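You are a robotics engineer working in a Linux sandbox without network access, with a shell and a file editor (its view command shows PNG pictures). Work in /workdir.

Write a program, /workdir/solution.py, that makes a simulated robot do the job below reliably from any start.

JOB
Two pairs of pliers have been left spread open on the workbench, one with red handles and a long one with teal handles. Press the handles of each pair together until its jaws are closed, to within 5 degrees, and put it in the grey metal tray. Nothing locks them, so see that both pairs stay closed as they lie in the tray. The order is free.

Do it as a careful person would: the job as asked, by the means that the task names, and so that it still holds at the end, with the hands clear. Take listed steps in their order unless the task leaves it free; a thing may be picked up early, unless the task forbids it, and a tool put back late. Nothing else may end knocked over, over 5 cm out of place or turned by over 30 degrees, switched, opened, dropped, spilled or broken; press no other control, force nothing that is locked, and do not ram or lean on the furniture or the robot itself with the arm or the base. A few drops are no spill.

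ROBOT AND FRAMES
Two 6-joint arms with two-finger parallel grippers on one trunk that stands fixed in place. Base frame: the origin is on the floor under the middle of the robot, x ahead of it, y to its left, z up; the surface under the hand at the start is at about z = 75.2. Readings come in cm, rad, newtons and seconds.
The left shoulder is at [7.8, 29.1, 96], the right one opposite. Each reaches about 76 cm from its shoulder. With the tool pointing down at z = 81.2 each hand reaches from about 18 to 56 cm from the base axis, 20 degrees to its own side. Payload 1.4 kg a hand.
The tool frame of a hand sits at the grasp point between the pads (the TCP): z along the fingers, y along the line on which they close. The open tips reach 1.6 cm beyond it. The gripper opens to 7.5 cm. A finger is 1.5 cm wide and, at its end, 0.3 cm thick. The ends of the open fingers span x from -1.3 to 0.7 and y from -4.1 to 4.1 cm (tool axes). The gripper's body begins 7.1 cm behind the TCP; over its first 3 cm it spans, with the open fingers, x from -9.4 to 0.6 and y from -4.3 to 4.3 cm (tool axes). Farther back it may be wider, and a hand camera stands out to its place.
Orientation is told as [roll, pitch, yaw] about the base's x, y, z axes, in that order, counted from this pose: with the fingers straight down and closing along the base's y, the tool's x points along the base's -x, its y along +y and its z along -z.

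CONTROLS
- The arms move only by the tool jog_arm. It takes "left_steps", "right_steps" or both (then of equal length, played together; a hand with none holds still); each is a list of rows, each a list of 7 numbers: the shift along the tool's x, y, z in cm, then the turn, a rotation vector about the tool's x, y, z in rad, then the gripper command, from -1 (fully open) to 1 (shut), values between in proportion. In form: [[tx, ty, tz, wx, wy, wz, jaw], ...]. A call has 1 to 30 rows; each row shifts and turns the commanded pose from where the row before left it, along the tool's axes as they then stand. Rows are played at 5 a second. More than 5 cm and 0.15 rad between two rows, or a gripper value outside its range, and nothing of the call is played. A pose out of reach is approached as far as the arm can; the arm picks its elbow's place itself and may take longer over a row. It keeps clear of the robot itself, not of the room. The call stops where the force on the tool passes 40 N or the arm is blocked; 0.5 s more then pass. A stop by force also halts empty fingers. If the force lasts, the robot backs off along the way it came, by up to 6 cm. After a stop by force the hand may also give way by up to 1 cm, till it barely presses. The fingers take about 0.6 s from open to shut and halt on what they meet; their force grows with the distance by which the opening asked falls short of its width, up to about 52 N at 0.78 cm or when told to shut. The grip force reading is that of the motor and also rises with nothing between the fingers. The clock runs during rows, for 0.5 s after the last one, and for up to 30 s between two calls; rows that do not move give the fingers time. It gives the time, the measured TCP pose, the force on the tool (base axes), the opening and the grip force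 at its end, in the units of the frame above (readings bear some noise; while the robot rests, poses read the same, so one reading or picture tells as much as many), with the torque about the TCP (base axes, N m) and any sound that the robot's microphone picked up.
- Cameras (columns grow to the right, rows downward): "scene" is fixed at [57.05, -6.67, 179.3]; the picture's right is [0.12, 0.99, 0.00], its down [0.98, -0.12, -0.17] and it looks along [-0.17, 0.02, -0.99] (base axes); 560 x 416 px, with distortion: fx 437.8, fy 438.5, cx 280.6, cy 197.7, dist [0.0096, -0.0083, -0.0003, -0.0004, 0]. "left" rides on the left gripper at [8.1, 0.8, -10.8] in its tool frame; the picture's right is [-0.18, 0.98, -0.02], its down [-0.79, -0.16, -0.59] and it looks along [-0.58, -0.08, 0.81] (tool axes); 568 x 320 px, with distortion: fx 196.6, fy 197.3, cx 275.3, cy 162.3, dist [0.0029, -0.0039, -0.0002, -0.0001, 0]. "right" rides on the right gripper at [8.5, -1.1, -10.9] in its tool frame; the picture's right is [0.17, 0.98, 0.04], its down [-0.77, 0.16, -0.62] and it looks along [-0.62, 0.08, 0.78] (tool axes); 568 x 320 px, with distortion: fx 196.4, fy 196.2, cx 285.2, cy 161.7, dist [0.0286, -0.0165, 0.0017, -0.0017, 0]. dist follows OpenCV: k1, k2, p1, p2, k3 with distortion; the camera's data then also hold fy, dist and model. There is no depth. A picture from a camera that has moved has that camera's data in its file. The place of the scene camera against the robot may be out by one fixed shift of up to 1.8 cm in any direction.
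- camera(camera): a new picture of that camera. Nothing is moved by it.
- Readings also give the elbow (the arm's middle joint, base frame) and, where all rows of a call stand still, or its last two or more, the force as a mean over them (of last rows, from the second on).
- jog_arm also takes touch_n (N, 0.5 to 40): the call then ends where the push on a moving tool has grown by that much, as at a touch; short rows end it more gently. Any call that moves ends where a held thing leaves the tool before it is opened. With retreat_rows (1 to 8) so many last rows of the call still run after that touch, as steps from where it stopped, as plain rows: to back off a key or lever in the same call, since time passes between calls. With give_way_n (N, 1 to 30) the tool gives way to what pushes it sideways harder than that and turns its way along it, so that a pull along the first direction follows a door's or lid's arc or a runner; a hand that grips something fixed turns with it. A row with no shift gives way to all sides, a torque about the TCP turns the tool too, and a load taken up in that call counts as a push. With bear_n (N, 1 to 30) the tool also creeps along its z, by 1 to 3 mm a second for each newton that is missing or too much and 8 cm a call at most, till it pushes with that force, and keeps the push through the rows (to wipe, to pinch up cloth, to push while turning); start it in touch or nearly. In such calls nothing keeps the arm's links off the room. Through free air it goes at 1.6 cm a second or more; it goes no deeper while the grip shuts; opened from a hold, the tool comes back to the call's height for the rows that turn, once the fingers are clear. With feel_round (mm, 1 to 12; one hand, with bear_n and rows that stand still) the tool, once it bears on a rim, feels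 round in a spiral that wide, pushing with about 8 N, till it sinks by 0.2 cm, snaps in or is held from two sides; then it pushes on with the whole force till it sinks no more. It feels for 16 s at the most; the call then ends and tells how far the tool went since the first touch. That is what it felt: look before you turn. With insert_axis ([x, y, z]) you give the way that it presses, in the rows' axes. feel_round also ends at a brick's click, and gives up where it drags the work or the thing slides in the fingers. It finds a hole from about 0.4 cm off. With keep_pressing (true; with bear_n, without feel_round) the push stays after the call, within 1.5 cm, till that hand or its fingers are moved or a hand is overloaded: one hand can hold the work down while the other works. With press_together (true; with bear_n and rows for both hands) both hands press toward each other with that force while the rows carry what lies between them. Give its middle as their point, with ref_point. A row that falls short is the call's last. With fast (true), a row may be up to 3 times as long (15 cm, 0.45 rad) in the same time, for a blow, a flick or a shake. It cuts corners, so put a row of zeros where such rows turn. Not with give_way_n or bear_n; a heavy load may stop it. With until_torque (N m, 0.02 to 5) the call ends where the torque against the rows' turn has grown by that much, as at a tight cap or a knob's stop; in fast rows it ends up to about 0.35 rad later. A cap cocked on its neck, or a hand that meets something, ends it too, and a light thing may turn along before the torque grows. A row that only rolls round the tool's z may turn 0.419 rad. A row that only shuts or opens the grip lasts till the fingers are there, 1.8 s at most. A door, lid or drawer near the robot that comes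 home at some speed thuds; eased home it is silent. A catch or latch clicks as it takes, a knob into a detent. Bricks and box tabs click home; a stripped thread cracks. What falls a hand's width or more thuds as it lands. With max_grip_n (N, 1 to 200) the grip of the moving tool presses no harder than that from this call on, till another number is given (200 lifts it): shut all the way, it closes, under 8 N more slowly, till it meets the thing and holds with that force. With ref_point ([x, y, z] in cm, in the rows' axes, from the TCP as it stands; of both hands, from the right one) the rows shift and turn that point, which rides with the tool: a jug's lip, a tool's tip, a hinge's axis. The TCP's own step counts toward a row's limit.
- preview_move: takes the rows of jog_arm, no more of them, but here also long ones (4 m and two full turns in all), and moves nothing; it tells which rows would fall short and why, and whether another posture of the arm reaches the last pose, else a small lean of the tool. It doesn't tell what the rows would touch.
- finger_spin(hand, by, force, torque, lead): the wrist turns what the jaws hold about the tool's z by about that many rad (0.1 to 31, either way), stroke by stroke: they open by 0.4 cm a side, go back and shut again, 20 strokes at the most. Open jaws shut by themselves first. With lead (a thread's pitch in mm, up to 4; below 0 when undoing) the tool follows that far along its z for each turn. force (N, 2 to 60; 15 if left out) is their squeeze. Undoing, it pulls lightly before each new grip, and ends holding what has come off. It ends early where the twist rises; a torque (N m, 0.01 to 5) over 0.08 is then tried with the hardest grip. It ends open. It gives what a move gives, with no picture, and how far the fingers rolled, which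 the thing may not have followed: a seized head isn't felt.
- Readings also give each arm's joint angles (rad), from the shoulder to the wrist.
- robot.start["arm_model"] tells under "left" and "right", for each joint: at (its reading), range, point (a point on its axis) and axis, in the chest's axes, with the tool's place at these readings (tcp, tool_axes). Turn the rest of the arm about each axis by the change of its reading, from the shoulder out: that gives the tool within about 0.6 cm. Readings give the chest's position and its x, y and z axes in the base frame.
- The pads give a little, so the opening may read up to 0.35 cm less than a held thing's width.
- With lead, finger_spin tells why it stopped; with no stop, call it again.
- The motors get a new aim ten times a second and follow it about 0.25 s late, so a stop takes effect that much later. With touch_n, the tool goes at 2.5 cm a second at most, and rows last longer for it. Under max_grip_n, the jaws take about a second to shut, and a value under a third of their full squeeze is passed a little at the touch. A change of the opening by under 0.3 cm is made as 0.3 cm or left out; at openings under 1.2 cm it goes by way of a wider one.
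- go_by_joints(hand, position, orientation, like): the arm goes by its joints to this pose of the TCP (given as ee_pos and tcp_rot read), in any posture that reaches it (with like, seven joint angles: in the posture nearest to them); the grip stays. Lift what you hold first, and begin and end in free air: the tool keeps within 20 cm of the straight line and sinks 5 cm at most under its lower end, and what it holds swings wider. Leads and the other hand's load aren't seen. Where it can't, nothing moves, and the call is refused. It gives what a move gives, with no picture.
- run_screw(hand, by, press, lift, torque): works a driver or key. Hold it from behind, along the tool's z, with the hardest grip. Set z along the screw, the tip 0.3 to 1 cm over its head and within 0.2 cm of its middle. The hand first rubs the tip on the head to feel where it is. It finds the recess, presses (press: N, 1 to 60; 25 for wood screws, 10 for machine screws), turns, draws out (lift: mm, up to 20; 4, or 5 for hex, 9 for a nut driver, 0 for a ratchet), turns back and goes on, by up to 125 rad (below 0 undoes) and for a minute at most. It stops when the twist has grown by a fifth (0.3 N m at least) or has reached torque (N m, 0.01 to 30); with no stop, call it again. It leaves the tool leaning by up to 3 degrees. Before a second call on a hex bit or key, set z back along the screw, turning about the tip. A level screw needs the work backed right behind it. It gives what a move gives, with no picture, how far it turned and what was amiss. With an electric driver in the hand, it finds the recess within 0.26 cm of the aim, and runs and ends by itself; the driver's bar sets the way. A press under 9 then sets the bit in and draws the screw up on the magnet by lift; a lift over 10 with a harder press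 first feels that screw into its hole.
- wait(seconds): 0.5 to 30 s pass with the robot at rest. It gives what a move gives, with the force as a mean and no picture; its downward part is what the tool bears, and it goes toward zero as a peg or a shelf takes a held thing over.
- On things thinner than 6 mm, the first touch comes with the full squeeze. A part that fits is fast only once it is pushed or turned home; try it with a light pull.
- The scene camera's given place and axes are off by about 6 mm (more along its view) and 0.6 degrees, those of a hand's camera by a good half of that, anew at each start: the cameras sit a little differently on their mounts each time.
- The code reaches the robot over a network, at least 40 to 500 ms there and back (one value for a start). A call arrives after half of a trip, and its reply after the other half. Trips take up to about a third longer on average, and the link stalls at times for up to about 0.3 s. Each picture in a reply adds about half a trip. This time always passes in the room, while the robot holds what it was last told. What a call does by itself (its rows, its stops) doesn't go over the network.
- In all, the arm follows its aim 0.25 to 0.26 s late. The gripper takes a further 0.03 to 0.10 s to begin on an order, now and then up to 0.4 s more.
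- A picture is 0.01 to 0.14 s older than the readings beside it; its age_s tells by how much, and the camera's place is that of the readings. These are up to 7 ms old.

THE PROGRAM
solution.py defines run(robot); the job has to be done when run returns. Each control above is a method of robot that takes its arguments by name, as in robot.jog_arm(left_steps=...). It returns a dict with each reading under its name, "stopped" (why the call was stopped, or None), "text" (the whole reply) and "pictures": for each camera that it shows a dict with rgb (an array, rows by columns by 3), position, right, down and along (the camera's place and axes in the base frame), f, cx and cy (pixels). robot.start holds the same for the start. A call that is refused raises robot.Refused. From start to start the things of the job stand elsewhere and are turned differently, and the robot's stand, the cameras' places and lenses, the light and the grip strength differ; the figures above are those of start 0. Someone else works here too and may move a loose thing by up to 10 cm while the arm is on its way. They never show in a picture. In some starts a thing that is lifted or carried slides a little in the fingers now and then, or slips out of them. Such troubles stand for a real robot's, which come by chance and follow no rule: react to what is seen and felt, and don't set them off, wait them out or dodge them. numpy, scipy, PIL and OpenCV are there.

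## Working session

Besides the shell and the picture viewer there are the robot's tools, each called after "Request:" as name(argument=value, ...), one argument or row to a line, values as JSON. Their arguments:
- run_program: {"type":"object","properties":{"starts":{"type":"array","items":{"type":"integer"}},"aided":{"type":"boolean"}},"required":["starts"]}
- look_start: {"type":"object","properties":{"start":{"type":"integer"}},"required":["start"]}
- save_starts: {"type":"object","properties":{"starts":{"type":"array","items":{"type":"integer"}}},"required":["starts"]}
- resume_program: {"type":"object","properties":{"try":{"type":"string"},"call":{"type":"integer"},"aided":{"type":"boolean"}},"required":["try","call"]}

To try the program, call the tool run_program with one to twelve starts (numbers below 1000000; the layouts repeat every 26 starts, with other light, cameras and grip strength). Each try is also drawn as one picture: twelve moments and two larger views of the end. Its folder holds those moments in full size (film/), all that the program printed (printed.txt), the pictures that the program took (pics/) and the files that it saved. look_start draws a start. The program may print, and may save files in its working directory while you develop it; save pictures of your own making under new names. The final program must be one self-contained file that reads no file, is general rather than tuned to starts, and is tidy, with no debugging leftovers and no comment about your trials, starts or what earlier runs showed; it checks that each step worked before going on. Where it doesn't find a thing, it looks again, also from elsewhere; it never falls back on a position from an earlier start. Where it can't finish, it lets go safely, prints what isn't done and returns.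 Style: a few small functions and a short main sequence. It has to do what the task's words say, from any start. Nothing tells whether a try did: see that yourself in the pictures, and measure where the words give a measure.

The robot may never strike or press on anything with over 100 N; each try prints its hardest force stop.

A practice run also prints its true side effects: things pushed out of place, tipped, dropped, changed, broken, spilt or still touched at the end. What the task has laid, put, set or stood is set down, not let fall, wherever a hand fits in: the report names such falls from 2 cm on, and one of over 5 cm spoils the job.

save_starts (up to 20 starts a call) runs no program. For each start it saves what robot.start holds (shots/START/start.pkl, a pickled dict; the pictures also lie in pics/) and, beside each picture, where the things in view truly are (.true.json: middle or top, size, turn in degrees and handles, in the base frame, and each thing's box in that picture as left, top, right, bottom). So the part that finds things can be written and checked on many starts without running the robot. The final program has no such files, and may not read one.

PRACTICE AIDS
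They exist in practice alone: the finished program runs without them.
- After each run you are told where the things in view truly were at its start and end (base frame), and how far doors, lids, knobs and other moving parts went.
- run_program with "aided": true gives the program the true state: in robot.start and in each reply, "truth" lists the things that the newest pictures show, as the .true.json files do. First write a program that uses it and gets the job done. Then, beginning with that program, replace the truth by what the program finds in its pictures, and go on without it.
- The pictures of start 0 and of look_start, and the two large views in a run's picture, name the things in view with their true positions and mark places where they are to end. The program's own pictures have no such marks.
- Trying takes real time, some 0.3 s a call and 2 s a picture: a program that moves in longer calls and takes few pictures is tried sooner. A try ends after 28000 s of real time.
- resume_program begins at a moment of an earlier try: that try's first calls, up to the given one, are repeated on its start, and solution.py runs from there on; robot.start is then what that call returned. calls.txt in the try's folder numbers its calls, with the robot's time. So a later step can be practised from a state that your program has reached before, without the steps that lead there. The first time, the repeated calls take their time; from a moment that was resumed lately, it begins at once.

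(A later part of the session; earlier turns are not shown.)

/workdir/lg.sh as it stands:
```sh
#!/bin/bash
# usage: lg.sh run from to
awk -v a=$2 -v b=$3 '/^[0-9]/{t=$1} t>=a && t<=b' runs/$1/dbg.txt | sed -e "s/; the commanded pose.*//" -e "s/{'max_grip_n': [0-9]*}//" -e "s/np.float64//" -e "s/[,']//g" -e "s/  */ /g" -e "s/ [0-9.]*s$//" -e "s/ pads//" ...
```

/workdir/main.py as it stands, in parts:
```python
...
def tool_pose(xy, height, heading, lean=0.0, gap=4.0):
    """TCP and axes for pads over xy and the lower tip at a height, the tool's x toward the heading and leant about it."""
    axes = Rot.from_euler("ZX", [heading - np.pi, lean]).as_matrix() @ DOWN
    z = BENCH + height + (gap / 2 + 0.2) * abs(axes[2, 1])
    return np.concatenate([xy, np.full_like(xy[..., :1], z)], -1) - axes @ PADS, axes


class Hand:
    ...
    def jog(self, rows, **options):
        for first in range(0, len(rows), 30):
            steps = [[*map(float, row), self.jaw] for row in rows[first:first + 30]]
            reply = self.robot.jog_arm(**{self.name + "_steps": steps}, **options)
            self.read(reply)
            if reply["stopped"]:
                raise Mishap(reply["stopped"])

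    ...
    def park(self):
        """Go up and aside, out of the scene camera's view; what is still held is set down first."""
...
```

Request:
run_program(
  starts=[22,36,37,38,45,47],
  aided=true,
)

```text
start 22: the program ran to its end; ended at 584 s after 274 calls; force stops 0; side effects: none; picture: runs/011_start22/film.png
truly, at the start (base frame, cm): combination pliers handle middle [40.5, 16.5, 75.4], turned to 32.0 degrees (shut 0.0, open 32.0); combination pliers middle [36.5, 15.0, 75.4], turned 92.0 degrees; copper scrap tray top [67.4, -8.0, 74.9], turned 89.0 degrees; long pliers handle middle [39.9, -9.9, 75.4], turned to 32.0 degrees (shut 0.0, open 32.0); long pliers middle [35.6, -12.4, 75.4], turned 95.0 degrees; bent washer's raised half middle [55.0, 30.0, 74.9], turned to 0.0 degrees (shut 0.0, open 30.0); bent washer middle [55.2, 31.3, 74.9], turned 84.0 degrees; tied copper hank middle [31.0, -35.4, 75.9], turned 39.0 degrees; tied copper hank middle [61.0, 17.8, 75.9], turned 60.0 degrees; steel hammer middle [44.6, 36.4, 76.1], turned 103.0 degrees; long screwdriver middle [44.2, -28.0, 75.7], turned 100.0 degrees; copper scrap tray middle [67.4, -8.0, 77.6], turned 89.0 degrees
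truly, at the end (base frame, cm): combination pliers handle middle [66.1, -12.2, 75.7], turned to 5.4 degrees (shut 0.0, open 32.0); combination pliers middle [64.4, -10.8, 75.7], turned 43.0 degrees; copper scrap tray top [65.3, -6.8, 74.9], turned 94.0 degrees; long pliers handle middle [66.6, -0.4, 75.7], turned to 0.0 degrees (shut 0.0, open 32.0); long pliers middle [65.3, 0.0, 75.7], turned 43.0 degrees; tied copper hank middle [31.0, -35.4, 75.9], turned 39.0 degrees; steel hammer middle [44.6, 36.4, 76.1], turned 103.0 degrees; long screwdriver middle [44.2, -28.0, 75.7], turned 100.0 degrees
truly, parts that move: combination pliers handle turns from 0 (shut) to 32 (open) degrees: 32 at the start, -0 to 32 on the way, 5.4 at the end; long pliers handle turns from 0 (shut) to 32 (open) degrees: 32 at the start, -0 to 32 on the way, 0 at the end; bent washer's raised half turns from 0 (shut) to 30 (open) degrees: 0 at the start, 0 to 0 on the way, 0 at the end; scrap scale tare button slides from 0 (shut) to 2 (open) mm: -0 at the start, -0 to -0 on the way, -0 at the end
STAGED red 4.5
Looking again: staged.
Looking again: the right hand did not get to its place.
Looking again: the right hand did not get to its place.
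Looking again: the right hand did not get to its place.
Looking again: the right hand did not get to its place.
Looking again: the right hand did not get to its place.
Looking again: the right hand did not get to its place.
Looking again: the right hand did not get to its place.
Looking again: the right hand did not get to its place.
Looking again: the right hand did not get to its place.
Looking again: the right hand did not get to its place.
Looking again: the right hand did not get to its place.
Not done: the red pliers do not lie closed in the tray.

start 36: the program ran to its end; ended at 365 s after 214 calls; force stops 0; side effects: none; picture: runs/011_start36/film.png
truly, at the start (base frame, cm): combination pliers handle middle [47.9, 6.4, 75.2], turned to 32.0 degrees (shut 0.0, open 32.0); combination pliers middle [43.7, 5.7, 75.2], turned 81.0 degrees; copper scrap tray top [70.3, -19.9, 74.7], turned 85.0 degrees; long pliers handle middle [42.9, -19.2, 75.2], turned to 32.0 degrees (shut 0.0, open 32.0); long pliers middle [38.7, -21.9, 75.2], turned 98.0 degrees; tied copper hank middle [34.0, -49.2, 75.5], turned 97.0 degrees; steel hammer middle [54.4, 31.5, 75.9], turned 29.0 degrees; bearing housing middle [60.2, 59.0, 78.3], turned 51.0 degrees; long screwdriver middle [48.5, -43.8, 75.5], turned 90.0 degrees; copper scrap tray middle [70.3, -19.9, 77.3], turned 85.0 degrees
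truly, at the end (base frame, cm): combination pliers handle middle [72.3, -23.6, 75.5], turned to -0.0 degrees (shut 0.0, open 32.0); combination pliers middle [70.5, -23.5, 75.5], turned 84.0 degrees; copper scrap tray top [70.3, -19.9, 74.7], turned 85.0 degrees; long pliers handle middle [65.5, -17.8, 75.5], turned to 0.0 degrees (shut 0.0, open 32.0); long pliers middle [64.2, -18.4, 75.5], turned 85.0 degrees; tied copper hank middle [34.0, -49.2, 75.5], turned 97.0 degrees; long screwdriver middle [48.5, -43.8, 75.5], turned 90.0 degrees
truly, parts that move: combination pliers handle turns from 0 (shut) to 32 (open) degrees: 32 at the start, -0 to 32 on the way, -0 at the end; long pliers handle turns from 0 (shut) to 32 (open) degrees: 32 at the start, -0 to 32 on the way, 0 at the end; bent washer's raised half turns from 0 (shut) to 30 (open) degrees: 0 at the start, 0 to 0 on the way, 0 at the end; scrap scale tare button slides from 0 (shut) to 2 (open) mm: -0 at the start, -0 to -0 on the way, -0 at the end
STAGED red -1.5
Looking again: staged.
Both pairs of pliers lie closed in the tray.

start 37: the program ran to its end; ended at 266 s after 149 calls; force stops 0; side effects: none; picture: runs/011_start37/film.png
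truly, at the start (base frame, cm): combination pliers handle middle [37.3, 16.7, 76.0], turned to 32.0 degrees (shut 0.0, open 32.0); combination pliers middle [33.3, 15.2, 76.0], turned 93.0 degrees; copper scrap tray top [62.1, -5.5, 75.5], turned 83.0 degrees; long pliers handle middle [35.3, -9.2, 76.0], turned to 32.0 degrees (shut 0.0, open 32.0); long pliers middle [31.0, -11.6, 76.0], turned 94.0 degrees; bent washer's raised half middle [51.6, 27.7, 75.5], turned to 0.0 degrees (shut 0.0, open 30.0); bent washer middle [52.5, 28.7, 75.5], turned 45.0 degrees; tied copper hank middle [59.7, 21.3, 76.3], turned -76.0 degrees; steel hammer middle [44.2, 42.4, 76.8], turned 70.0 degrees; tied copper hank middle [17.1, -38.7, 76.3], turned 47.0 degrees; long screwdriver middle [39.6, -32.9, 76.2], turned 97.0 degrees; copper scrap tray middle [62.1, -5.5, 77.9], turned 83.0 degrees
truly, at the end (base frame, cm): combination pliers handle middle [64.3, -8.8, 76.3], turned to -0.0 degrees (shut 0.0, open 32.0); combination pliers middle [62.5, -9.0, 76.3], turned 93.0 degrees; copper scrap tray top [62.1, -5.5, 75.5], turned 83.0 degrees; long pliers handle middle [56.1, -8.3, 76.3], turned to 0.0 degrees (shut 0.0, open 32.0); long pliers middle [57.3, -8.9, 76.3], turned 92.0 degrees; tied copper hank middle [17.1, -38.7, 76.3], turned 47.0 degrees; long screwdriver middle [39.6, -32.9, 76.2], turned 97.0 degrees; steel hammer middle [44.2, 42.4, 76.8], turned 70.0 degrees; bent washer's raised half middle [51.6, 27.7, 75.5], turned to 0.0 degrees (shut 0.0, open 30.0); bearing housing middle [52.2, 67.4, 79.2], turned 107.0 degrees; bent washer middle [52.5, 28.7, 75.5], turned 45.0 degrees
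truly, parts that move: combination pliers handle turns from 0 (shut) to 32 (open) degrees: 32 at the start, -0 to 32 on the way, -0 at the end; long pliers handle turns from 0 (shut) to 32 (open) degrees: 32 at the start, -0 to 32 on the way, 0 at the end; bent washer's raised half turns from 0 (shut) to 30 (open) degrees: 0 at the start, 0 to 0 on the way, 0 at the end; scrap scale tare button slides from 0 (shut) to 2 (open) mm: -0 at the start, -0 to -0 on the way, -0 at the end
STAGED teal 0
Looking again: staged.
Looking again: stopped in row 3 (right hand): the held thing left the tool; the commanded 
Both pairs of pliers lie closed in the tray.

start 38: the program ran to its end; ended at 488 s after 219 calls; force stops 0; side effects: scrap tray was pushed out of place; pliers red was dropped, not set down; combination pliers was let fall 5 cm into its place; picture: runs/011_start38/film.png
truly, at the start (base frame, cm): combination pliers handle middle [38.6, 18.0, 75.3], turned to 32.0 degrees (shut 0.0, open 32.0); combination pliers middle [34.4, 17.3, 75.3], turned 81.0 degrees; copper scrap tray top [60.5, -6.4, 74.9], turned 83.0 degrees; long pliers handle middle [34.3, -10.0, 75.3], turned to 32.0 degrees (shut 0.0, open 32.0); long pliers middle [29.6, -11.6, 75.3], turned 83.0 degrees; tied copper hank middle [61.2, 23.3, 75.8], turned 99.0 degrees; copper scrap tray middle [60.5, -6.4, 77.5], turned 83.0 degrees; bent washer's raised half middle [57.3, 34.8, 74.8], turned to 0.0 degrees (shut 0.0, open 30.0); bent washer middle [56.5, 36.0, 74.8], turned 123.0 degrees; long screwdriver middle [40.8, -32.0, 75.5], turned 105.0 degrees; steel hammer middle [46.6, 41.1, 76.0], turned 59.0 degrees; tied copper hank middle [19.3, -40.4, 75.8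], turned 64.0 degrees; scrap scale tare button middle [52.1, -44.3, 76.5], slid to -0.0 (shut 0.0, open 0.2)
truly, at the end (base frame, cm): combination pliers handle middle [57.2, -6.4, 75.6], turned to -0.0 degrees (shut 0.0, open 32.0); combination pliers middle [55.4, -6.5, 75.6], turned 90.0 degrees; copper scrap tray top [65.3, -8.2, 74.9], turned 86.0 degrees; long pliers handle middle [31.8, -11.2, 75.3], turned to 20.9 degrees (shut 0.0, open 32.0); long pliers middle [30.2, -14.6, 75.3], turned 133.0 degrees; tied copper hank middle [19.3, -40.4, 75.8], turned 64.0 degrees; long screwdriver middle [41.5, -32.3, 75.6], turned 102.0 degrees; steel hammer middle [46.6, 41.1, 76.0], turned 59.0 degrees; scrap scale tare button middle [52.1, -44.3, 76.5], slid to -0.0 (shut 0.0, open 0.2)
truly, parts that move: combination pliers handle turns from 0 (shut) to 32 (open) degrees: 32 at the start, -0 to 32 on the way, -0 at the end; long pliers handle turns from 0 (shut) to 32 (open) degrees: 32 at the start, 20.9 to 32 on the way, 20.9 at the end; bent washer's raised half turns from 0 (shut) to 30 (open) degrees: 0 at the start, 0 to 0 on the way, 0 at the end; scrap scale tare button slides from 0 (shut) to 2 (open) mm: -0 at the start, -0 to -0 on the way, -0 at the end
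STAGED red 1
Looking again: staged.
Looking again: the teal pliers are no longer where they were.
Looking again: the right hand did not get to its place.
Looking again: the red pliers are no longer where they were.
Looking again: the left hand did not get to its place.
Looking again: the tray is not to be seen.
Looking again: the tray is not to be seen.
Looking again: the tray is not to be seen.
Looking again: the tray is not to be seen.
Looking again: the tray is not to be seen.
Looking again: the tray is not to be seen.
Looking again: the tray is not to be seen.
Looking again: the tray is not to be seen.
Looking again: the tray is not to be seen.
Looking again: the tray is not to be seen.
Not done: the red pliers do not lie closed in the tray.
Not done: the teal pliers do not lie closed in the tray.

start 45: the program ran to its end; ended at 142 s after 83 calls; force stops 0; side effects: pliers long was dropped, not set down; long pliers was let fall 7 cm into its place; picture: runs/011_start45/film.png
truly, at the start (base frame, cm): combination pliers handle middle [38.1, 10.3, 75.8], turned to 32.0 degrees (shut 0.0, open 32.0); combination pliers middle [34.7, 7.7, 75.8], turned 110.0 degrees; copper scrap tray top [69.7, -12.1, 75.3], turned 93.0 degrees; long pliers handle middle [41.7, -18.0, 75.8], turned to 32.0 degrees (shut 0.0, open 32.0); long pliers middle [37.4, -20.5, 75.8], turned 96.0 degrees; bent washer's raised half middle [49.9, 26.2, 75.3], turned to 0.0 degrees (shut 0.0, open 30.0); bent washer middle [49.8, 27.6, 75.3], turned 96.0 degrees; steel hammer middle [40.4, 28.0, 76.5], turned 85.0 degrees; tied copper hank middle [35.9, -50.3, 76.2], turned 53.0 degrees; long screwdriver middle [50.4, -40.1, 76.1], turned 115.0 degrees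; tied copper hank middle [64.4, 18.1, 76.2], turned 72.0 degrees; copper scrap tray middle [69.7, -12.1, 77.8], turned 93.0 degrees
truly, at the end (base frame, cm): combination pliers handle middle [71.8, -18.8, 76.1], turned to 0.0 degrees (shut 0.0, open 32.0); combination pliers middle [70.1, -19.0, 76.1], turned 93.0 degrees; copper scrap tray top [69.7, -12.1, 75.3], turned 93.0 degrees; long pliers handle middle [64.6, -14.9, 76.1], turned to 1.5 degrees (shut 0.0, open 32.0); long pliers middle [63.3, -15.6, 76.1], turned 93.0 degrees; tied copper hank middle [35.9, -50.3, 76.2], turned 53.0 degrees; steel hammer middle [40.4, 28.0, 76.5], turned 85.0 degrees; bearing housing middle [50.3, 65.1, 78.7], turned 146.0 degrees; long screwdriver middle [50.4, -40.1, 76.1], turned 115.0 degrees
truly, parts that move: combination pliers handle turns from 0 (shut) to 32 (open) degrees: 32 at the start, -0 to 32 on the way, 0 at the end; long pliers handle turns from 0 (shut) to 32 (open) degrees: 32 at the start, -0 to 32 on the way, 1.5 at the end; bent washer's raised half turns from 0 (shut) to 30 (open) degrees: 0 at the start, 0 to 0 on the way, 0 at the end; scrap scale tare button slides from 0 (shut) to 2 (open) mm: -0 at the start, -0 to -0 on the way, -0 at the end
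STAGED teal 99
Looking again: staged.
Both pairs of pliers lie closed in the tray.

start 47: the program ran to its end; ended at 260 s after 142 calls; force stops 0; side effects: none; picture: runs/011_start47/film.png
truly, at the start (base frame, cm): combination pliers handle middle [38.1, 9.8, 74.8], turned to 32.0 degrees (shut 0.0, open 32.0); combination pliers middle [33.9, 9.4, 74.8], turned 77.0 degrees; copper scrap tray top [62.6, -15.9, 74.4], turned 84.0 degrees; long pliers handle middle [35.4, -17.8, 74.8], turned to 32.0 degrees (shut 0.0, open 32.0); long pliers middle [30.6, -19.2, 74.8], turned 81.0 degrees; steel hammer middle [44.1, 34.2, 75.7], turned 71.0 degrees; bearing housing middle [51.6, 63.5, 77.5], turned 121.0 degrees; long screwdriver middle [42.4, -34.2, 75.2], turned 79.0 degrees; copper scrap tray middle [62.6, -15.9, 76.9], turned 84.0 degrees; tied copper hank middle [18.4, -41.4, 75.3], turned 132.0 degrees; bent washer middle [51.4, 24.5, 74.3], turned 80.0 degrees; bent washer's raised half middle [51.1, 23.1, 74.3], turned to 0.0 degrees (shut 0.0, open 30.0); small stator middle [70.3, 45.9, 81.8], turned 80.0 degrees; torn cardboard middle [70.4, 45.4, 74.3], turned 80.0 degrees; tied copper hank middle [55.6, 14.4, 75.3], turned 166.0 degrees; scrap scale tare button middle [56.9, -52.6, 76.0], slid to -0.0 (shut 0.0, open 0.2)
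truly, at the end (base frame, cm): combination pliers handle middle [56.4, -20.2, 75.1], turned to 0.0 degrees (shut 0.0, open 32.0); combination pliers middle [54.7, -19.7, 75.1], turned 72.0 degrees; copper scrap tray top [60.1, -16.4, 74.4], turned 78.0 degrees; long pliers handle middle [52.0, -15.8, 75.1], turned to -0.0 degrees (shut 0.0, open 32.0); long pliers middle [50.6, -16.1, 75.1], turned 74.0 degrees; tied copper hank middle [18.4, -41.4, 75.3], turned 132.0 degrees; long screwdriver middle [42.4, -34.2, 75.2], turned 79.0 degrees; steel hammer middle [44.1, 34.2, 75.7], turned 71.0 degrees; bearing housing middle [51.6, 63.5, 77.5], turned 121.0 degrees
truly, parts that move: combination pliers handle turns from 0 (shut) to 32 (open) degrees: 32 at the start, -0 to 32 on the way, 0 at the end; long pliers handle turns from 0 (shut) to 32 (open) degrees: 32 at the start, -0 to 32 on the way, -0 at the end; bent washer's raised half turns from 0 (shut) to 30 (open) degrees: 0 at the start, 0 to 0 on the way, 0 at the end; scrap scale tare button slides from 0 (shut) to 2 (open) mm: -0 at the start, -0 to -0 on the way, -0 at the end
STAGED teal 4
Looking again: staged.
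Both pairs of pliers lie closed in the tray.
```

```bash
cd /workdir && ./lg.sh 011_start38 50 330 | grep -v "pose_error" | sed -e 's/(long \[4[0-9. -]*\].*//' | cut -c1-140 | awk '/STAGED/{p=1} p' | grep -v "PIC [RL]" | head -150
```

```text
>>> STAGED red 1
81.0 R 6 [31.85 10.25] h 4.44 [-38.3 -2.4 -0.6] gap 3.91 58.1 F [0.3 -0.1 -5.3] 
82.4 R 3 [32.18 10.92] h 8.26 [-38.3 -0.5 -0.7] gap 3.91 58.5 F [5.1 6.0 -5.0] 
85.3 R 11 [51.91 -4.51] h 9.47 [-87.3 0.7 1. ] gap 3.91 58.0 F [-11.9 -4.6 -4.5] 
86.2 R 1 [51.93 -4.75] h 8.56 [-87.6 -0.5 0.4] gap 3.91 57.5 F [-8.6 -4.0 -4.3] 
88.1 R 2 [52.03 -4.95] h 6.98 [-87.7 -0.5 0.2] gap 3.91 57.3 F [-11.0 -4.7 -2.7] 
89.2 R 2 [51.77 -5.16] h 7.30 [-87.7 -1.1 -0.6] gap 3.91 57.3 F [-2.5 -1.5 -4.8] 
90.7 R 3 [51.94 -5.01] h 7.84 [-87.7 -0.5 0.1] gap 7.5 0.1 F [-0.1 -0.1 -2.4] 
92.4 R 3 [52.21 -4.84] h 8.24 [-87.7 0.1 0.6] gap 0.0 46.1 F [0.9 0.3 -1.6] 
>>> Looking again: staged.
93.5 R 2 [52.46 -4.89] h 13.26 [-87.9 2.5 0.2] gap 0.0 45.8 F [11.0 5.4 0.5] 
97.4 R 15 [ 18.15 -49.82] h 23.36 [ 0.1 0.1 -0.2] gap 7.5 0.1 F [0.5 2.1 -2.7] 
 PIC scene (comb [51.5 0.4 75.6] 6.2 ) (comb [50.8 -4.2 75.6] 90.0 0) (long [30.8 -4.6 75.3] 32.0 ) (long [29.6 -11.6 75.3] 83.0 0) 
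 find_tray (([61.98 -7.58]) (-7.5) ([11.3 18.5]))
 find_pliers (red ([52.16 -0.89 95.65 0.33]) 0.58)
 find_pliers (teal ([31.02 -5.74 99.28 32.34]) 0.92)
 Ring_stroke None
 freeing_stroke Stroke(back=5.3 aside=0 shift=([-1.37 8.39]))
105.8 R 14 [ 32.02 -11.17] h 8.28 [98.5 -0.3 -0.4] gap 7.5 0.2 F [-1.3 -2.1 0.5] 
 fit teal 0.94 [31.05 -5.73 99.22 32.28]
108.3 R 5 [ 32.36 -10.73] h 3.18 [99.6 -0.8 0.1] gap 7.5 0.1 F [2.3 1.0 1.5] 
 fit teal 0.0 [31.05 -5.73 99.22 32.28]
>>> Looking again: the teal pliers are no longer where they were.
110.5 R 4 [ 32.07 -11.21] h 11.95 [99.7 1.1 0.8] gap 7.5 0.1 F [-0.3 0.4 -2.2] 
114.0 R 14 [ 18.51 -49.98] h 23.13 [ 0.3 0.1 -0.2] gap 7.5 0.0 F [-2.3 4.7 -3.2] 
 PIC scene (comb [51.5 0.4 75.6] 6.2 ) (comb [50.8 -4.3 75.6] 90.0 0) (long [30.7 -13.6 75.3] 22.5 ) (long [34.5 -19.6 75.3] 125.0 0) 
 find_tray (([61.99 -7.58]) (-7.0) ([11.3 18.5]))
 find_pliers (red ([52.16 -0.84 92.83 6.11]) 0.6)
 find_pliers (teal ([ 30.99 -14.87 136.01 23. ]) 0.87)
 Ring_stroke Stroke(back=9 aside=(-5.280662687785796) shift=([-2.5 -0.12]))
122.0 R 15 [58.13 -9.36] h 9.07 [-87.2 6.8 1. ] gap 7.5 0.1 F [-13.1 -4.4 -1.4] 
 fit red 0.93 [52.18 -0.92 93. 6.55]
124.2 R 4 [57.57 -9.5 ] h 2.91 [-87.2 3.3 -0.1] gap 7.5 0.1 F [-9.9 -2.8 -0.2] 
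 fit red 0.88 [52.08 -0.97 93.15 6.88]
130.6 R 3 [57.55 -9.23] h 3.08 [-87. 3.5 0.4] gap 0.0 0.0 F [-4.1 0.1 0.1] 
131.7 R 2 [57.97 -9.55] h 2.54 [-86.9 4.1 0.1] gap 0.0 0.0 F [-7.0 -1.3 1.9] 
132.8 R 1 [57.64 -9.63] h 1.66 [-86.8 3.6 -0.1] gap 0.0 0.0 F [-2.2 -0.9 0.9] 
133.8 R 1 [57.72 -9.79] h 1.95 [-86.9 3.7 -0.2] gap 0.0 0.0 F [-2.9 -1.4 -0.1] 
134.7 R 1 [58. -9.72] h 2.47 [-87. 4.3 0. ] gap 0.0 0.1 F [-6.0 -3.1 -0.1] 
136.4 R 5 [58.23 -9.74] h 0.58 [-86.9 3.2 -0.2] gap 0.0 0.2 F [-3.5 -0.8 3.6] 
137.5 R 2 [58.28 -9.67] h 0.55 [-86.7 2.9 0. ] gap 0.0 0.2 F [-5.6 -2.3 4.9] 
139.4 R 5 [57.09 -9.47] h 0.37 [-87. 2.4 1. ] gap 0.0 0.1 F [-4.6 -1.5 3.6] 
140.8 R 3 [55.24 -9.93] h 0.31 [-86.9 -1.6 -0.2] gap 0.0 0.4 F [7.4 2.3 -0.3] 
142.0 R 2 [ 54.81 -10.21] h 0.53 [-86.7 -2.7 -0.7] gap 0.0 0.0 F [11.3 2.9 -1.7] 
143.8 R 5 [ 54.29 -10.26] h 4.48 [-86.4 -1.6 -0.5] gap 0.0 0.1 F [7.3 2.6 -1.7] 
145.3 R 4 [ 54.18 -10.51] h 13.04 [-86.4 2.1 0.2] gap 0.0 0.1 F [-2.2 -1.3 -1.7] 
148.8 R 14 [ 18.17 -49.76] h 23.00 [-0.2 0.4 -0.4] gap 7.5 0.2 F [-0.8 4.1 -4.0] 
 PIC scene (comb [51.7 0.4 75.6] -0.0 ) (comb [50.7 -4.2 75.6] 87.0 0) (long [30.7 -13.6 75.3] 22.5 ) (long [34.5 -19.6 75.3] 125.0 0) 
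 find_tray (([61.99 -7.58]) (-7.0) ([11.3 18.5]))
 find_pliers (red ([ 52.3 -0.82 2253.15 -4332.95]) 0.45)
 find_pliers (teal ([ 30.99 -14.87 136.01 22.98]) 0.87)
 Ring_stroke None
 freeing_stroke Stroke(back=5.3 aside=0 shift=([-9.71 9.38]))
157.9 R 19 [ 34.92 -18.78] h 8.44 [135.6 -0.3 0.5] gap 7.5 0.0 F [-5.5 -2.9 0.7] 
 fit teal 0.94 [ 31.05 -14.9 135.86 23.15]
160.3 R 5 [ 35.24 -18.48] h 3.11 [136.3 -0.2 0.6] gap 7.5 0.0 F [0.7 0.3 1.3] 
 fit teal 0.9 [ 30.95 -14.81 135.84 23.16]
166.7 R 3 [ 35.04 -18.71] h 2.84 [136.4 0. 0.8] gap 0.0 0.2 F [-1.2 -1.2 0.4] 
167.7 R 1 [ 35.02 -18.4 ] h 2.43 [135.8 -0.6 0.3] gap 0.0 0.1 F [2.8 0.4 0.7] 
168.6 R 1 [ 34.82 -18.54] h 2.18 [135.8 -0.1 0.1] gap 0.0 0.1 F [3.3 0.1 0.9] 
170.3 R 5 [ 34.65 -18.51] h 0.23 [135.8 0.1 0.1] gap 0.0 0.0 F [-1.2 -0.5 9.5] 
171.4 R 2 [ 34.68 -18.58] h 0.16 [135.7 0.2 0.2] gap 0.0 0.0 F [-3.4 -1.8 14.1] 
176.4 R 23 [ 28.48 -11.61] h 0.35 [135.3 -1.7 4.7] gap 0.0 0.0 F [2.6 -3.3 4.6] ["R hand out of reach approached as far as the arm can: row 
177.3 R 7 [ 28.48 -11.61] h 0.35 [135.3 -1.7 4.7] gap 0.0 0.1 F [2.9 -2.6 4.2] ["R hand out of reach approached as far as the arm can: row 1
178.2 R 7 [ 28.48 -11.6 ] h 0.35 [135.3 -1.7 4.7] gap 0.0 0.0 F [2.0 -4.6 4.1] ["R hand out of reach approached as far as the arm can: row 1
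179.1 R 7 [ 28.47 -11.6 ] h 0.35 [135.3 -1.7 4.5] gap 0.0 0.0 F [2.5 -3.6 4.7] ["R hand out of reach approached as far as the arm can: row 1
>>> Looking again: the R hand did not get to its place.
181.0 R 6 [ 27.35 -11.29] h 11.54 [136.1 2.6 -4.9] gap 0.0 0.1 F [-0.5 1.0 -3.0] 
182.1 R 2 [ 28.48 -11.58] h 13.08 [134.9 0.2 -0.7] gap 0.0 0.1 F [0.3 0.1 -1.5] 
186.4 R 18 [ 18.21 -49.94] h 23.10 [ 0.6 0.2 -0.5] gap 7.5 0.1 F [-1.8 4.5 -4.1] 
 PIC scene (comb [51.7 0.4 75.6] -0.0 ) (comb [50.7 -4.2 75.6] 87.0 0) (long [25.6 -9.2 75.3] 20.9 ) (long [30.2 -14.6 75.3] 133.0 0) 
 find_tray (([61.99 -7.58]) (-7.0) ([11.3 18.5]))
 find_pliers (red ([ 52.33 -0.84 -3637.99 7449.02]) 0.48)
 find_pliers (teal ([ 25.85 -10.37 143.08 21.34]) 0.89)
 Ring_stroke Stroke(back=5.0 aside=0 shift=([-11.9 1.52]))
195.5 R 20 [49.54 1.61] h 8.76 [140.7 -4.7 0.2] gap 7.5 0.1 F [-7.9 -7.5 -0.1] 
 fit red 0.34 [ 52.17 -0.85 3457.51 -6740.25]
>>> Looking again: the red pliers are no longer where they were.
197.5 R 3 [49.04 2.32] h 12.07 [141.7 -7.2 -0.2] gap 7.5 0.1 F [8.5 8.0 2.2] 
202.2 R 20 [ 18.37 -50.19] h 23.17 [ 0.1 -0.1 -0.1] gap 7.5 0.1 F [-0.6 2.9 -1.6] 
 PIC scene (comb [51.7 0.4 75.6] -0.0 ) (comb [50.7 -4.2 75.6] 87.0 0) (long [25.6 -9.2 75.3] 20.9 ) (long [30.2 -14.6 75.3] 133.0 0) 
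 find_tray (([61.99 -7.58]) (-7.0) ([11.3 18.5]))
 find_pliers (red ([ 52.32 -0.85 950.64 -1728.15]) 0.48)
 find_pliers (teal ([ 25.85 -10.38 143.12 21.36]) 0.9)
 Ring_stroke Stroke(back=5.0 aside=0 shift=([ 4.11 -5.67]))
210.9 L 18 [56.18 3.18] h 8.80 [-129. 10.9 0.5] gap 7.5 0.1 F [-10.8 6.8 -1.4] 
 fit red 0.58 [ 52.31 -1.13 6573.29 -12973.31]
224.0 L 57 [50.47 -5.64] h 4.70 [80.3 -3.2 1. ] gap 7.46 0.1 F [-6.2 3.6 5.6] [left hand out of reach approached as far as the arm can: row 
225.0 L 5 [50.51 -5.64] h 4.68 [80.3 -3.3 1. ] gap 7.45 0.1 F [-2.1 -0.4 7.9] [left hand out of reach approached as far as the arm can: row 
225.9 L 5 [50.5 -5.62] h 4.68 [80.3 -3.3 1. ] gap 7.46 0.1 F [-7.8 3.7 5.6] [left hand out of reach approached as far as the arm can: row 1 
226.8 L 5 [50.52 -5.61] h 4.67 [80.3 -3.2 0.9] gap 7.45 0.0 F [-10.3 4.6 5.4] [left hand out of reach approached as far as the arm can: row 
>>> Looking again: the L hand did not get to its place.
228.4 L 4 [52.27 -5.22] h 10.31 [ 81.4 -15.1 -0.2] gap 7.5 0.1 F [9.4 -6.0 0.7] 
229.3 L 2 [52.25 -5.14] h 10.21 [ 81.4 -14.9 -0.3] gap 7.5 0.1 F [4.9 -2.9 0.7] [left hand out of reach approached as far as the arm can: ro
230.4 L 2 [50.64 -5.32] h 13.08 [ 80.6 -12.3 -0.3] gap 7.5 0.1 F [-7.5 5.2 -2.2] 
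234.6 L 17 [18.52 49.64] h 22.93 [ 0. -0.3 -0.3] gap 7.5 0.0 F [-1.3 -4.7 -2.6] 
 PIC scene (comb [56.1 -1.9 75.6] -0.0 ) (comb [55.4 -6.5 75.6] 90.0 0) (long [25.6 -9.2 75.3] 20.9 ) (long [30.2 -14.6 75.3] 133.0 0) 
 find_tray None
239.3 R 13 [ 30.11 -14.06] h 21.79 [ 0.2 0.8 -0.1] gap 7.5 0.0 F [-3.8 -2.9 -3.2] 
 find_tray None
243.0 R 6 [ 46.39 -13.51] h 20.92 [-0.2 1.5 -3.3] gap 7.5 0.1 F [-8.7 -4.0 -5.7] 
 find_tray None
247.9 R 12 [ 17.53 -50.37] h 25.94 [ 0. -2.1 3.5] gap 7.5 0.1 F [-1.2 2.2 -2.9] 
251.2 L 13 [29.84 14.33] h 21.34 [-0.4 -0.5 0.2] gap 7.5 0.1 F [-4.7 3.0 -3.1] 
 find_tray None
254.9 L 6 [44.09 13.73] h 21.35 [ 0.3 -0.4 -0.8] gap 7.5 0.1 F [-6.5 1.9 -3.8] [left hand out of reach approached as far as the arm can: row
 find_tray None
259.8 L 12 [18.35 50.39] h 23.53 [-0.1 1. 0.3] gap 7.5 0.0 F [-2.5 -4.6 -3.2] 
>>> Looking again: the tray is not to be seen.
 PIC scene (comb [56.1 -1.9 75.6] -0.0 ) (comb [55.4 -6.5 75.6] 90.0 0) (long [25.6 -9.2 75.3] 20.9 ) (long [30.2 -14.6 75.3] 133.0 0) 
 find_tray None
264.5 R 13 [ 30.21 -14.14] h 21.40 [0.1 0.5 0.1] gap 7.5 0.0 F [1.3 0.4 1.6] 
 find_tray None
268.1 R 6 [ 46.75 -13.25] h 21.03 [ 0.1 1.2 -4. ] gap 7.5 0.1 F [0.2 0.4 -0.8] 
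 find_tray None
273.0 R 12 [ 17.16 -50.52] h 25.77 [-0. -1.7 3.7] gap 7.5 0.1 F [-0.9 2.6 -3.2] 
276.4 L 13 [30.07 14.17] h 21.44 [-0.6 -0.5 0.2] gap 7.5 0.0 F [-4.6 3.7 -2.6] 
 find_tray None
280.1 L 6 [44.12 13.74] h 21.45 [ 0.4 -0.3 -0.9] gap 7.5 0.1 F [-7.6 2.3 -4.0] [left hand out of reach approached as far as the arm can: row
 find_tray None
285.0 L 12 [18.36 50. ] h 23.20 [-0.2 0.5 0.5] gap 7.5 0.1 F [-1.6 -3.7 -2.1] 
>>> Looking again: the tray is not to be seen.
 PIC scene (comb [56.1 -1.9 75.6] -0.0 ) (comb [55.4 -6.5 75.6] 90.0 0) (long [25.6 -9.2 75.3] 20.9 ) (long [30.2 -14.6 75.3] 133.0 0) 
 find_tray None
289.9 R 14 [ 30.12 -14.13] h 21.47 [0.1 0.5 0.3] gap 7.5 0.0 F [-5.2 -4.1 -1.5] 
 find_tray None
293.7 R 6 [ 46.77 -13.41] h 21.18 [-0.1 1.2 -4.1] gap 7.5 0.1 F [-9.8 -4.4 -4.7] 
 find_tray None
298.6 R 12 [ 17.41 -50.35] h 25.72 [ 0.3 -1.7 3.9] gap 7.5 0.1 F [-3.2 4.4 -4.2] 
301.9 L 13 [30.32 14.26] h 21.39 [-0. -0.4 0.1] gap 7.5 0.0 F [-2.6 2.0 -2.7] 
 find_tray None
305.5 L 6 [44.34 13.72] h 21.45 [ 0.4 -0.3 -1. ] gap 7.5 0.1 F [-9.1 3.3 -2.9] [left hand out of reach approached as far as the arm can: row
 find_tray None
310.4 L 12 [18.48 50.37] h 23.10 [0. 0.6 0.3] gap 7.5 0.0 F [-0.9 -3.0 -3.2] 
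>>> Looking again: the tray is not to be seen.
 PIC scene (comb [56.1 -1.9 75.6] -0.0 ) (comb [55.4 -6.5 75.6] 90.0 0) (long [25.6 -9.2 75.3] 20.9 ) (long [30.2 -14.6 75.3] 133.0 0) 
 find_tray None
315.4 R 13 [ 30.12 -14.18] h 21.47 [-0.1 0.5 0.2] gap 7.5 0.0 F [-5.7 -3.4 -3.1] 
 find_tray None
319.0 R 6 [ 46.99 -13.34] h 21.08 [-0.1 1.4 -4.4] gap 7.5 0.1 F [-12.7 -5.0 -6.6] 
 find_tray None
323.8 R 12 [ 17.16 -50.57] h 26.18 [ 0.3 -2.4 3.8] gap 7.5 0.0 F [-2.2 2.3 -2.6] 
327.2 L 13 [30.11 14.03] h 21.38 [-0.3 -0.7 -0.3] gap 7.5 0.0 F [-4.5 3.1 -3.6] 
 find_tray None
```

View /workdir/runs/011_start38/film.png

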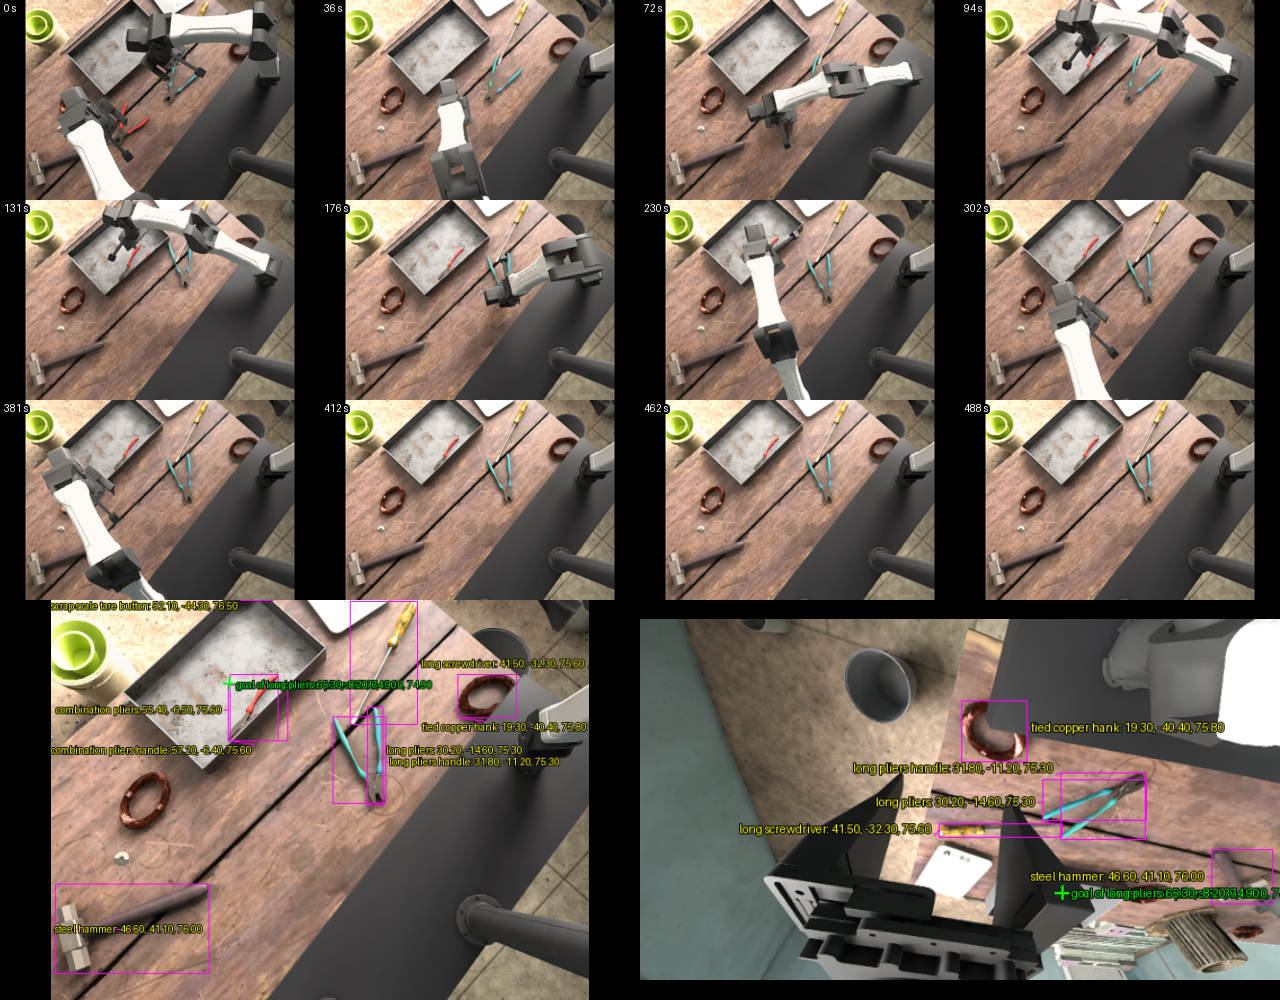

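```bash
cd /workdir && grep "^176.4" runs/011_start38/dbg.txt | cut -c100-700; ./lg.sh 011_start22 50 400 | grep -v "pose_error" | sed -e 's/(long \[4[0-9. -]*\].*//' | cut -c1-180 | awk '/staged/{p=1} p' | grep -v "PIC [RL]" | head -48; echo; ./lg.sh 011_start47 50 400 | grep -v "pose_error" | sed -e 's/(long \[4[0-9. -]*\].*//' | cut -c1-150 | awk '/staged/{p=1} p' | grep -v "PIC [RL]" | head -40
```

```text
 ["right hand out of reach, approached as far as the arm can: row 20 (row 20: the arm would meet the robot's body; short by 0.6 cm and 0.0 rad)"]
>>> Looking again: staged.
136.1 R 3 [ 70.42 -17.32] h 12.85 [-92.6 31.9 0. ] gap 0.0 38.8 F [-5.4 -1.9 -2.2] 
140.2 R 16 [ 18.44 -49.95] h 23.16 [-0.2 -0. -1.9] gap 7.45 0.1 F [1.8 -0.7 1.5] 
 PIC scene (comb [68.2 -7.9 75.6] 4.9 ) (comb [67.3 -12.6 75.7] 88.0 0) (long [35.3 -5.3 75.3] 32.0 ) (long [35.6 -12.4 75.4] 95.0 0) 
 find_tray (([69.95 -8.81]) (-0.5) ([14.05 16.7 ]))
 find_pliers (red ([69.54 -8.92 91.08 4.23]) 0.95)
 find_pliers (teal ([ 36.82 -6.35 111.23 31.73]) 0.92)
 Ring_stroke Stroke(back=9 aside=(-5.132057470711443) shift=([-14. -0.26]))
149.2 R 17 [ 74.24 -17.63] h 8.37 [-88.6 42.3 0.1] gap 7.45 0.1 F [-15.5 -3.9 -0.9] 
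 fit red 0.94 [69.38 -8.98 91.51 4.24]
151.8 R 4 [ 74.81 -17.79] h 2.83 [-88.1 40.1 -0.3] gap 7.45 0.1 F [-7.5 -2.4 1.0] 
 fit red 0.84 [69.42 -8.92 91.24 4.66]
158.5 R 3 [ 74.65 -17.83] h 4.95 [-89.5 39.9 1.4] gap 0.0 0.0 F [0.7 -0.3 0.8] 
160.1 R 3 [ 74.98 -18. ] h 2.88 [-89.3 40.5 0.3] gap 0.0 0.2 F [5.5 0.9 0.0] 
161.2 R 1 [ 74.89 -17.81] h 2.49 [-88.8 40.2 0. ] gap 0.0 0.0 F [-5.5 -1.2 1.8] 
162.3 R 1 [ 74.83 -17.83] h 2.18 [-88.8 40.3 0. ] gap 0.0 0.0 F [3.6 0.1 0.8] 
164.2 R 5 [ 75.64 -17.8 ] h 2.14 [-88.8 42.5 -0.4] gap 0.0 0.1 F [-14.9 -2.7 7.0] 
169.7 R 23 [ 60.8 -18.26] h 0.17 [-88.8 7.5 -0.1] gap 0.0 0.0 F [-11.7 -2.6 0.5] 
171.6 R 5 [ 61.02 -18.14] h 1.74 [-88.7 7.9 0.1] gap 0.0 0.0 F [10.3 1.8 -0.6] 
172.9 R 2 [ 61.42 -18.09] h 2.50 [-88.6 9.1 0.1] gap 0.0 0.0 F [3.1 0.3 -2.0] 
174.4 R 3 [ 61.61 -18.09] h 5.16 [-88.7 10.7 -0.1] gap 0.0 0.1 F [-1.3 0.2 -2.6] 
176.1 R 4 [ 61.69 -17.98] h 13.26 [-88.8 16.7 0.2] gap 0.0 0.0 F [0.6 -0.2 -1.3] 
179.8 R 14 [ 18.54 -50.23] h 23.71 [-0. -0.1 -0.9] gap 7.5 0.1 F [4.2 -2.7 1.8] 
 PIC scene (comb [70.3 -9.5 75.6] 5.4 ) (comb [66.2 -11.9 75.7] 39.0 0) (long [35.3 -5.3 75.3] 32.0 ) (long [35.6 -12.4 75.4] 95.0 0) 
 find_tray (([69.95 -8.81]) (-0.5) ([14.05 16.7 ]))
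 find_pliers (red ([ 71.54 -10.44 42.44 4.96]) 0.96)
 find_pliers (teal ([ 36.83 -6.35 111.22 31.7 ]) 0.92)
 Ring_stroke Stroke(back=9 aside=(-5.189675979595787) shift=([-7.42 8.12]))
187.9 R 15 [ 62.49 -22.42] h 7.44 [ 42.7 -49.5 0.2] gap 7.5 0.1 F [0.0 1.7 0.7] 
189.2 R 2 [ 62.89 -22.55] h 7.19 [ 43.6 -49.5 1.2] gap 7.5 0.1 F [8.8 6.1 -1.5] 
190.6 R 2 [ 63.01 -22.57] h 8.19 [ 42.6 -50. -0.2] gap 7.5 0.2 F [-8.2 -3.8 -0.8] 
192.0 R 2 [ 63.11 -22.71] h 8.02 [ 42.6 -50.1 0.1] gap 7.5 0.0 F [-8.1 -5.3 -1.3] 
>>> Looking again: the R hand did not get to its place.
193.3 R 2 [ 62.86 -22.97] h 12.31 [ 43.7 -49.7 1.7] gap 7.5 0.0 F [-5.2 -2.7 -2.4] 
197.0 R 14 [ 17.79 -49.88] h 22.97 [-0.6 0.2 -1.7] gap 7.5 0.0 F [-1.5 3.9 -3.8] 
 PIC scene (comb [70.3 -9.5 75.6] 5.4 ) (comb [66.2 -11.9 75.7] 39.0 0) (long [35.3 -5.3 75.3] 32.0 ) (long [35.6 -12.4 75.4] 95.0 0) 
 find_tray (([69.95 -8.81]) (-0.5) ([14.05 16.7 ]))
 find_pliers (red ([ 71.54 -10.43 42.49 4.94]) 0.96)
 find_pliers (teal ([ 36.83 -6.36 111.25 31.76]) 0.93)
 Ring_stroke Stroke(back=9 aside=(-5.1884972678525445) shift=([-7.43 8.11]))
205.3 R 15 [ 63.31 -22.67] h 8.54 [ 41.2 -49.6 -1.7] gap 7.5 0.1 F [6.0 3.2 -0.3] 
206.6 R 2 [ 62.97 -22.82] h 7.52 [ 43.1 -50. 0.9] gap 7.5 0.0 F [4.6 2.4 0.8] 
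207.9 R 2 [ 62.91 -22.8 ] h 7.42 [ 43.7 -49.9 1.5] gap 7.5 0.0 F [6.7 3.5 0.0] 
209.3 R 2 [ 63.13 -22.84] h 8.09 [ 42.5 -50.1 0.3] gap 7.5 0.0 F [14.8 8.7 -0.3] 
>>> Looking again: the R hand did not get to its place.
210.6 R 2 [ 62.79 -22.82] h 12.49 [ 43.4 -50. 1.1] gap 7.5 0.1 F [-2.1 -1.3 -2.0] 
214.3 R 14 [ 18.09 -49.85] h 22.76 [-0.2 0.6 -1.2] gap 7.5 0.1 F [0.4 2.9 -1.5] 
 PIC scene (comb [70.3 -9.5 75.6] 5.4 ) (comb [66.2 -11.9 75.7] 39.0 0) (long [35.3 -5.3 75.3] 32.0 ) (long [35.6 -12.4 75.4] 95.0 0) 

>>> Looking again: staged.
184.5 R 3 [ 58.71 -20.42] h 13.02 [ 84.2 -12.2 -0. ] gap 0.0 40.3 F [0.0 0.2 -2.3] 
187.8 R 13 [ 17.76 -49.79] h 23.24 [-0.1 0.2 -0.2] gap 7.48 0.0 F [2.2 0.6 -1.9] 
 PIC scene (comb [65.2 -16.4 75.1] -0.0 ) (comb [65.2 -21.2 75.1] 100.0 0) (long [60.1 -11.7 75.1] 21.8 ) (long [57.8 -18.5 75.1] 73.0 0) 
 find_tray (([ 63.26 -17.9 ]) (-6.0) ([11.1 17. ]))
 find_pliers (red ([ 65.01 -17.98 99.93 -0.32]) 0.82)
 find_pliers (teal ([ 59.98 -13.04 84.33 21.94]) 0.86)
 Ring_stroke Stroke(back=9 aside=(-6.544883935562307) shift=([-8.46 0.84]))
195.6 R 15 [ 66.19 -22.91] h 9.35 [-95.4 19.2 0.2] gap 7.48 0.1 F [-14.3 -2.1 -1.4] 
 fit teal 0.82 [ 60.52 -13.3 83.13 20.39]
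197.8 R 4 [ 65.85 -23.01] h 3.05 [-96.9 18. -0.8] gap 7.48 0.1 F [-14.0 -1.7 0.3] 
 fit teal 0.8 [ 60.54 -13.22 83.12 19.72]
204.3 R 3 [ 65.48 -22.97] h 3.22 [-97.3 19. 0.1] gap 0.0 39.6 F [2.1 0.2 -0.1] 
205.5 R 2 [ 66.23 -22.94] h 3.27 [-97.4 20.6 0.4] gap 0.0 40.1 F [-4.1 -0.5 1.6] 
206.6 R 2 [ 66.2 -22.91] h 2.41 [-96.9 20.5 0.2] gap 0.0 40.3 F [-6.6 -0.8 1.3] 
207.5 R 1 [ 65.94 -22.94] h 2.06 [-96.6 19.7 -0.2] gap 0.0 40.1 F [3.0 1.2 -0.1] 
209.3 R 5 [ 65.88 -22.86] h -0.57 [-96.6 19.7 -0.2] gap 0.0 40.0 F [8.3 0.9 1.3] 
210.4 R 2 [ 65.89 -22.86] h -0.67 [-96.8 19.9 -0.1] gap 0.0 40.4 F [-6.8 -0.5 4.3] 
213.9 R 14 [ 58.84 -22.49] h -0.74 [-97.6 3.4 -0.1] gap 0.0 40.0 F [-4.8 -1.5 0.6] 
215.3 R 3 [ 57.37 -22.28] h 0.14 [-97.3 -0.4 -0.4] gap 0.0 40.5 F [7.9 -1.2 -1.2] 
216.4 R 2 [ 57.43 -22.29] h 0.08 [-97.2 0.2 -0.2] gap 0.0 40.1 F [-1.8 -0.2 -1.0] 
218.1 R 5 [ 56.7 -22.01] h 4.78 [-96.8 0.1 0.3] gap 0.0 39.7 F [5.5 0.6 -1.2] 
219.6 R 4 [ 56.41 -21.79] h 12.93 [-96.3 5.3 0.3] gap 0.0 40.5 F [-6.5 -0.6 -3.1] 
222.9 R 13 [ 18.81 -50.22] h 23.10 [-0.1 -0. -1.5] gap 7.52 0.0 F [3.2 -3.4 1.9] 
 PIC scene (comb [59.2 -15.8 75.1] 16.3 ) (comb [57.6 -20.3 75.1] 80.0 0) (long [56.9 -10.5 75.1] -0.0 ) (long [54.4 -17.2 75.1] 72.0 0) 
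 find_tray (([ 63.1 -17.92]) (-6.0) ([10.95 17. ]))
 find_pliers (red ([ 58.97 -17.28 88.13 15.81]) 0.77)
 find_pliers (teal ([ 56.84 -11.9 71.57 0.67]) 0.73)
 Ring_stroke Stroke(back=9 aside=(-6.050047571989458) shift=([-8. 0.26]))
230.6 R 14 [ 64.34 -26.36] h 8.74 [-91.5 20.5 0.1] gap 7.52 0.1 F [7.4 0.2 2.1] 
 fit red 0.91 [ 59.43 -17.54 87.52 14.58]
233.3 R 5 [ 64.68 -26.65] h 2.67 [-92.4 15.4 0. ] gap 7.52 0.0 F [-7.8 0.0 0.4] 
 fit red 0.95 [ 59.14 -17.51 88.09 15.6 ]
239.9 R 3 [ 64.68 -26.55] h 4.14 [-92.6 14.5 1.7] gap 0.0 0.1 F [-7.5 0.0 -0.4] 
241.1 R 2 [ 64.68 -26.98] h 1.72 [-92.3 15. -0.1] gap 0.0 0.1 F [-6.1 -0.6 -0.5] 
242.0 R 1 [ 64.84 -26.66] h 1.29 [-92. 15.7 0.1] gap 0.0 0.0 F [10.6 0.2 -1.3] 
242.9 R 1 [ 64.94 -26.66] h 2.21 [-92. 16.3 0.1] gap 0.0 0.0 F [0.7 -1.0 -2.0] 
244.6 R 5 [ 65.41 -26.7 ] h 1.26 [-91.7 15.7 -0.2] gap 0.0 0.0 F [-13.7 -0.9 1.6] 
246.1 R 3 [ 65.06 -26.7 ] h -0.04 [-91.7 14.3 -0.2] gap 0.0 0.1 F [-2.5 -0.7 1.3] 
247.2 R 2 [ 65.08 -26.63] h -0.08 [-91.9 14.2 0.5] gap 0.0 0.4 F [6.1 -0.3 4.9] 
```

```bash
cd /workdir && cat main.py > solution.py && cat >> solution.py <<'E'

def run(robot):
    import re
    out=[]
    for name in ('right','left'):
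        hand=Hand(robot,name); hand.error=np.zeros(6); hand.park()
    for name in ('right',):
        hand=Hand(robot,name); hand.error=np.zeros(6); hand.jog(np.zeros((1,6)))
        for y in (-25,-12,0,12):
            for hd in range(60,330,30):
                p,A=tool_pose(np.array([38.,y]),0,np.radians(hd))
                q,B=hand.read_place,hand.read_axes
                rows=[np.r_[B.T@(np.r_[38,y,95]-q),0,0,0]]
                rows+= [np.r_[0,0,0,0,0,-np.radians(hd-180)]]
                rows+=[np.r_[0,0,95-p[2],0,0,0]]
                rows+=[np.r_[A.T@[-1,0,0],0,0,0]]*22
                t=robot.preview_move(right_steps=[[*map(float,r),-1] for r in rows])['text']
                out.append(f'{y} {hd} '+t.replace('\n',' | '))
    open('out.txt','w').write('\n'.join(out))
E
```

```text
(no output)
```

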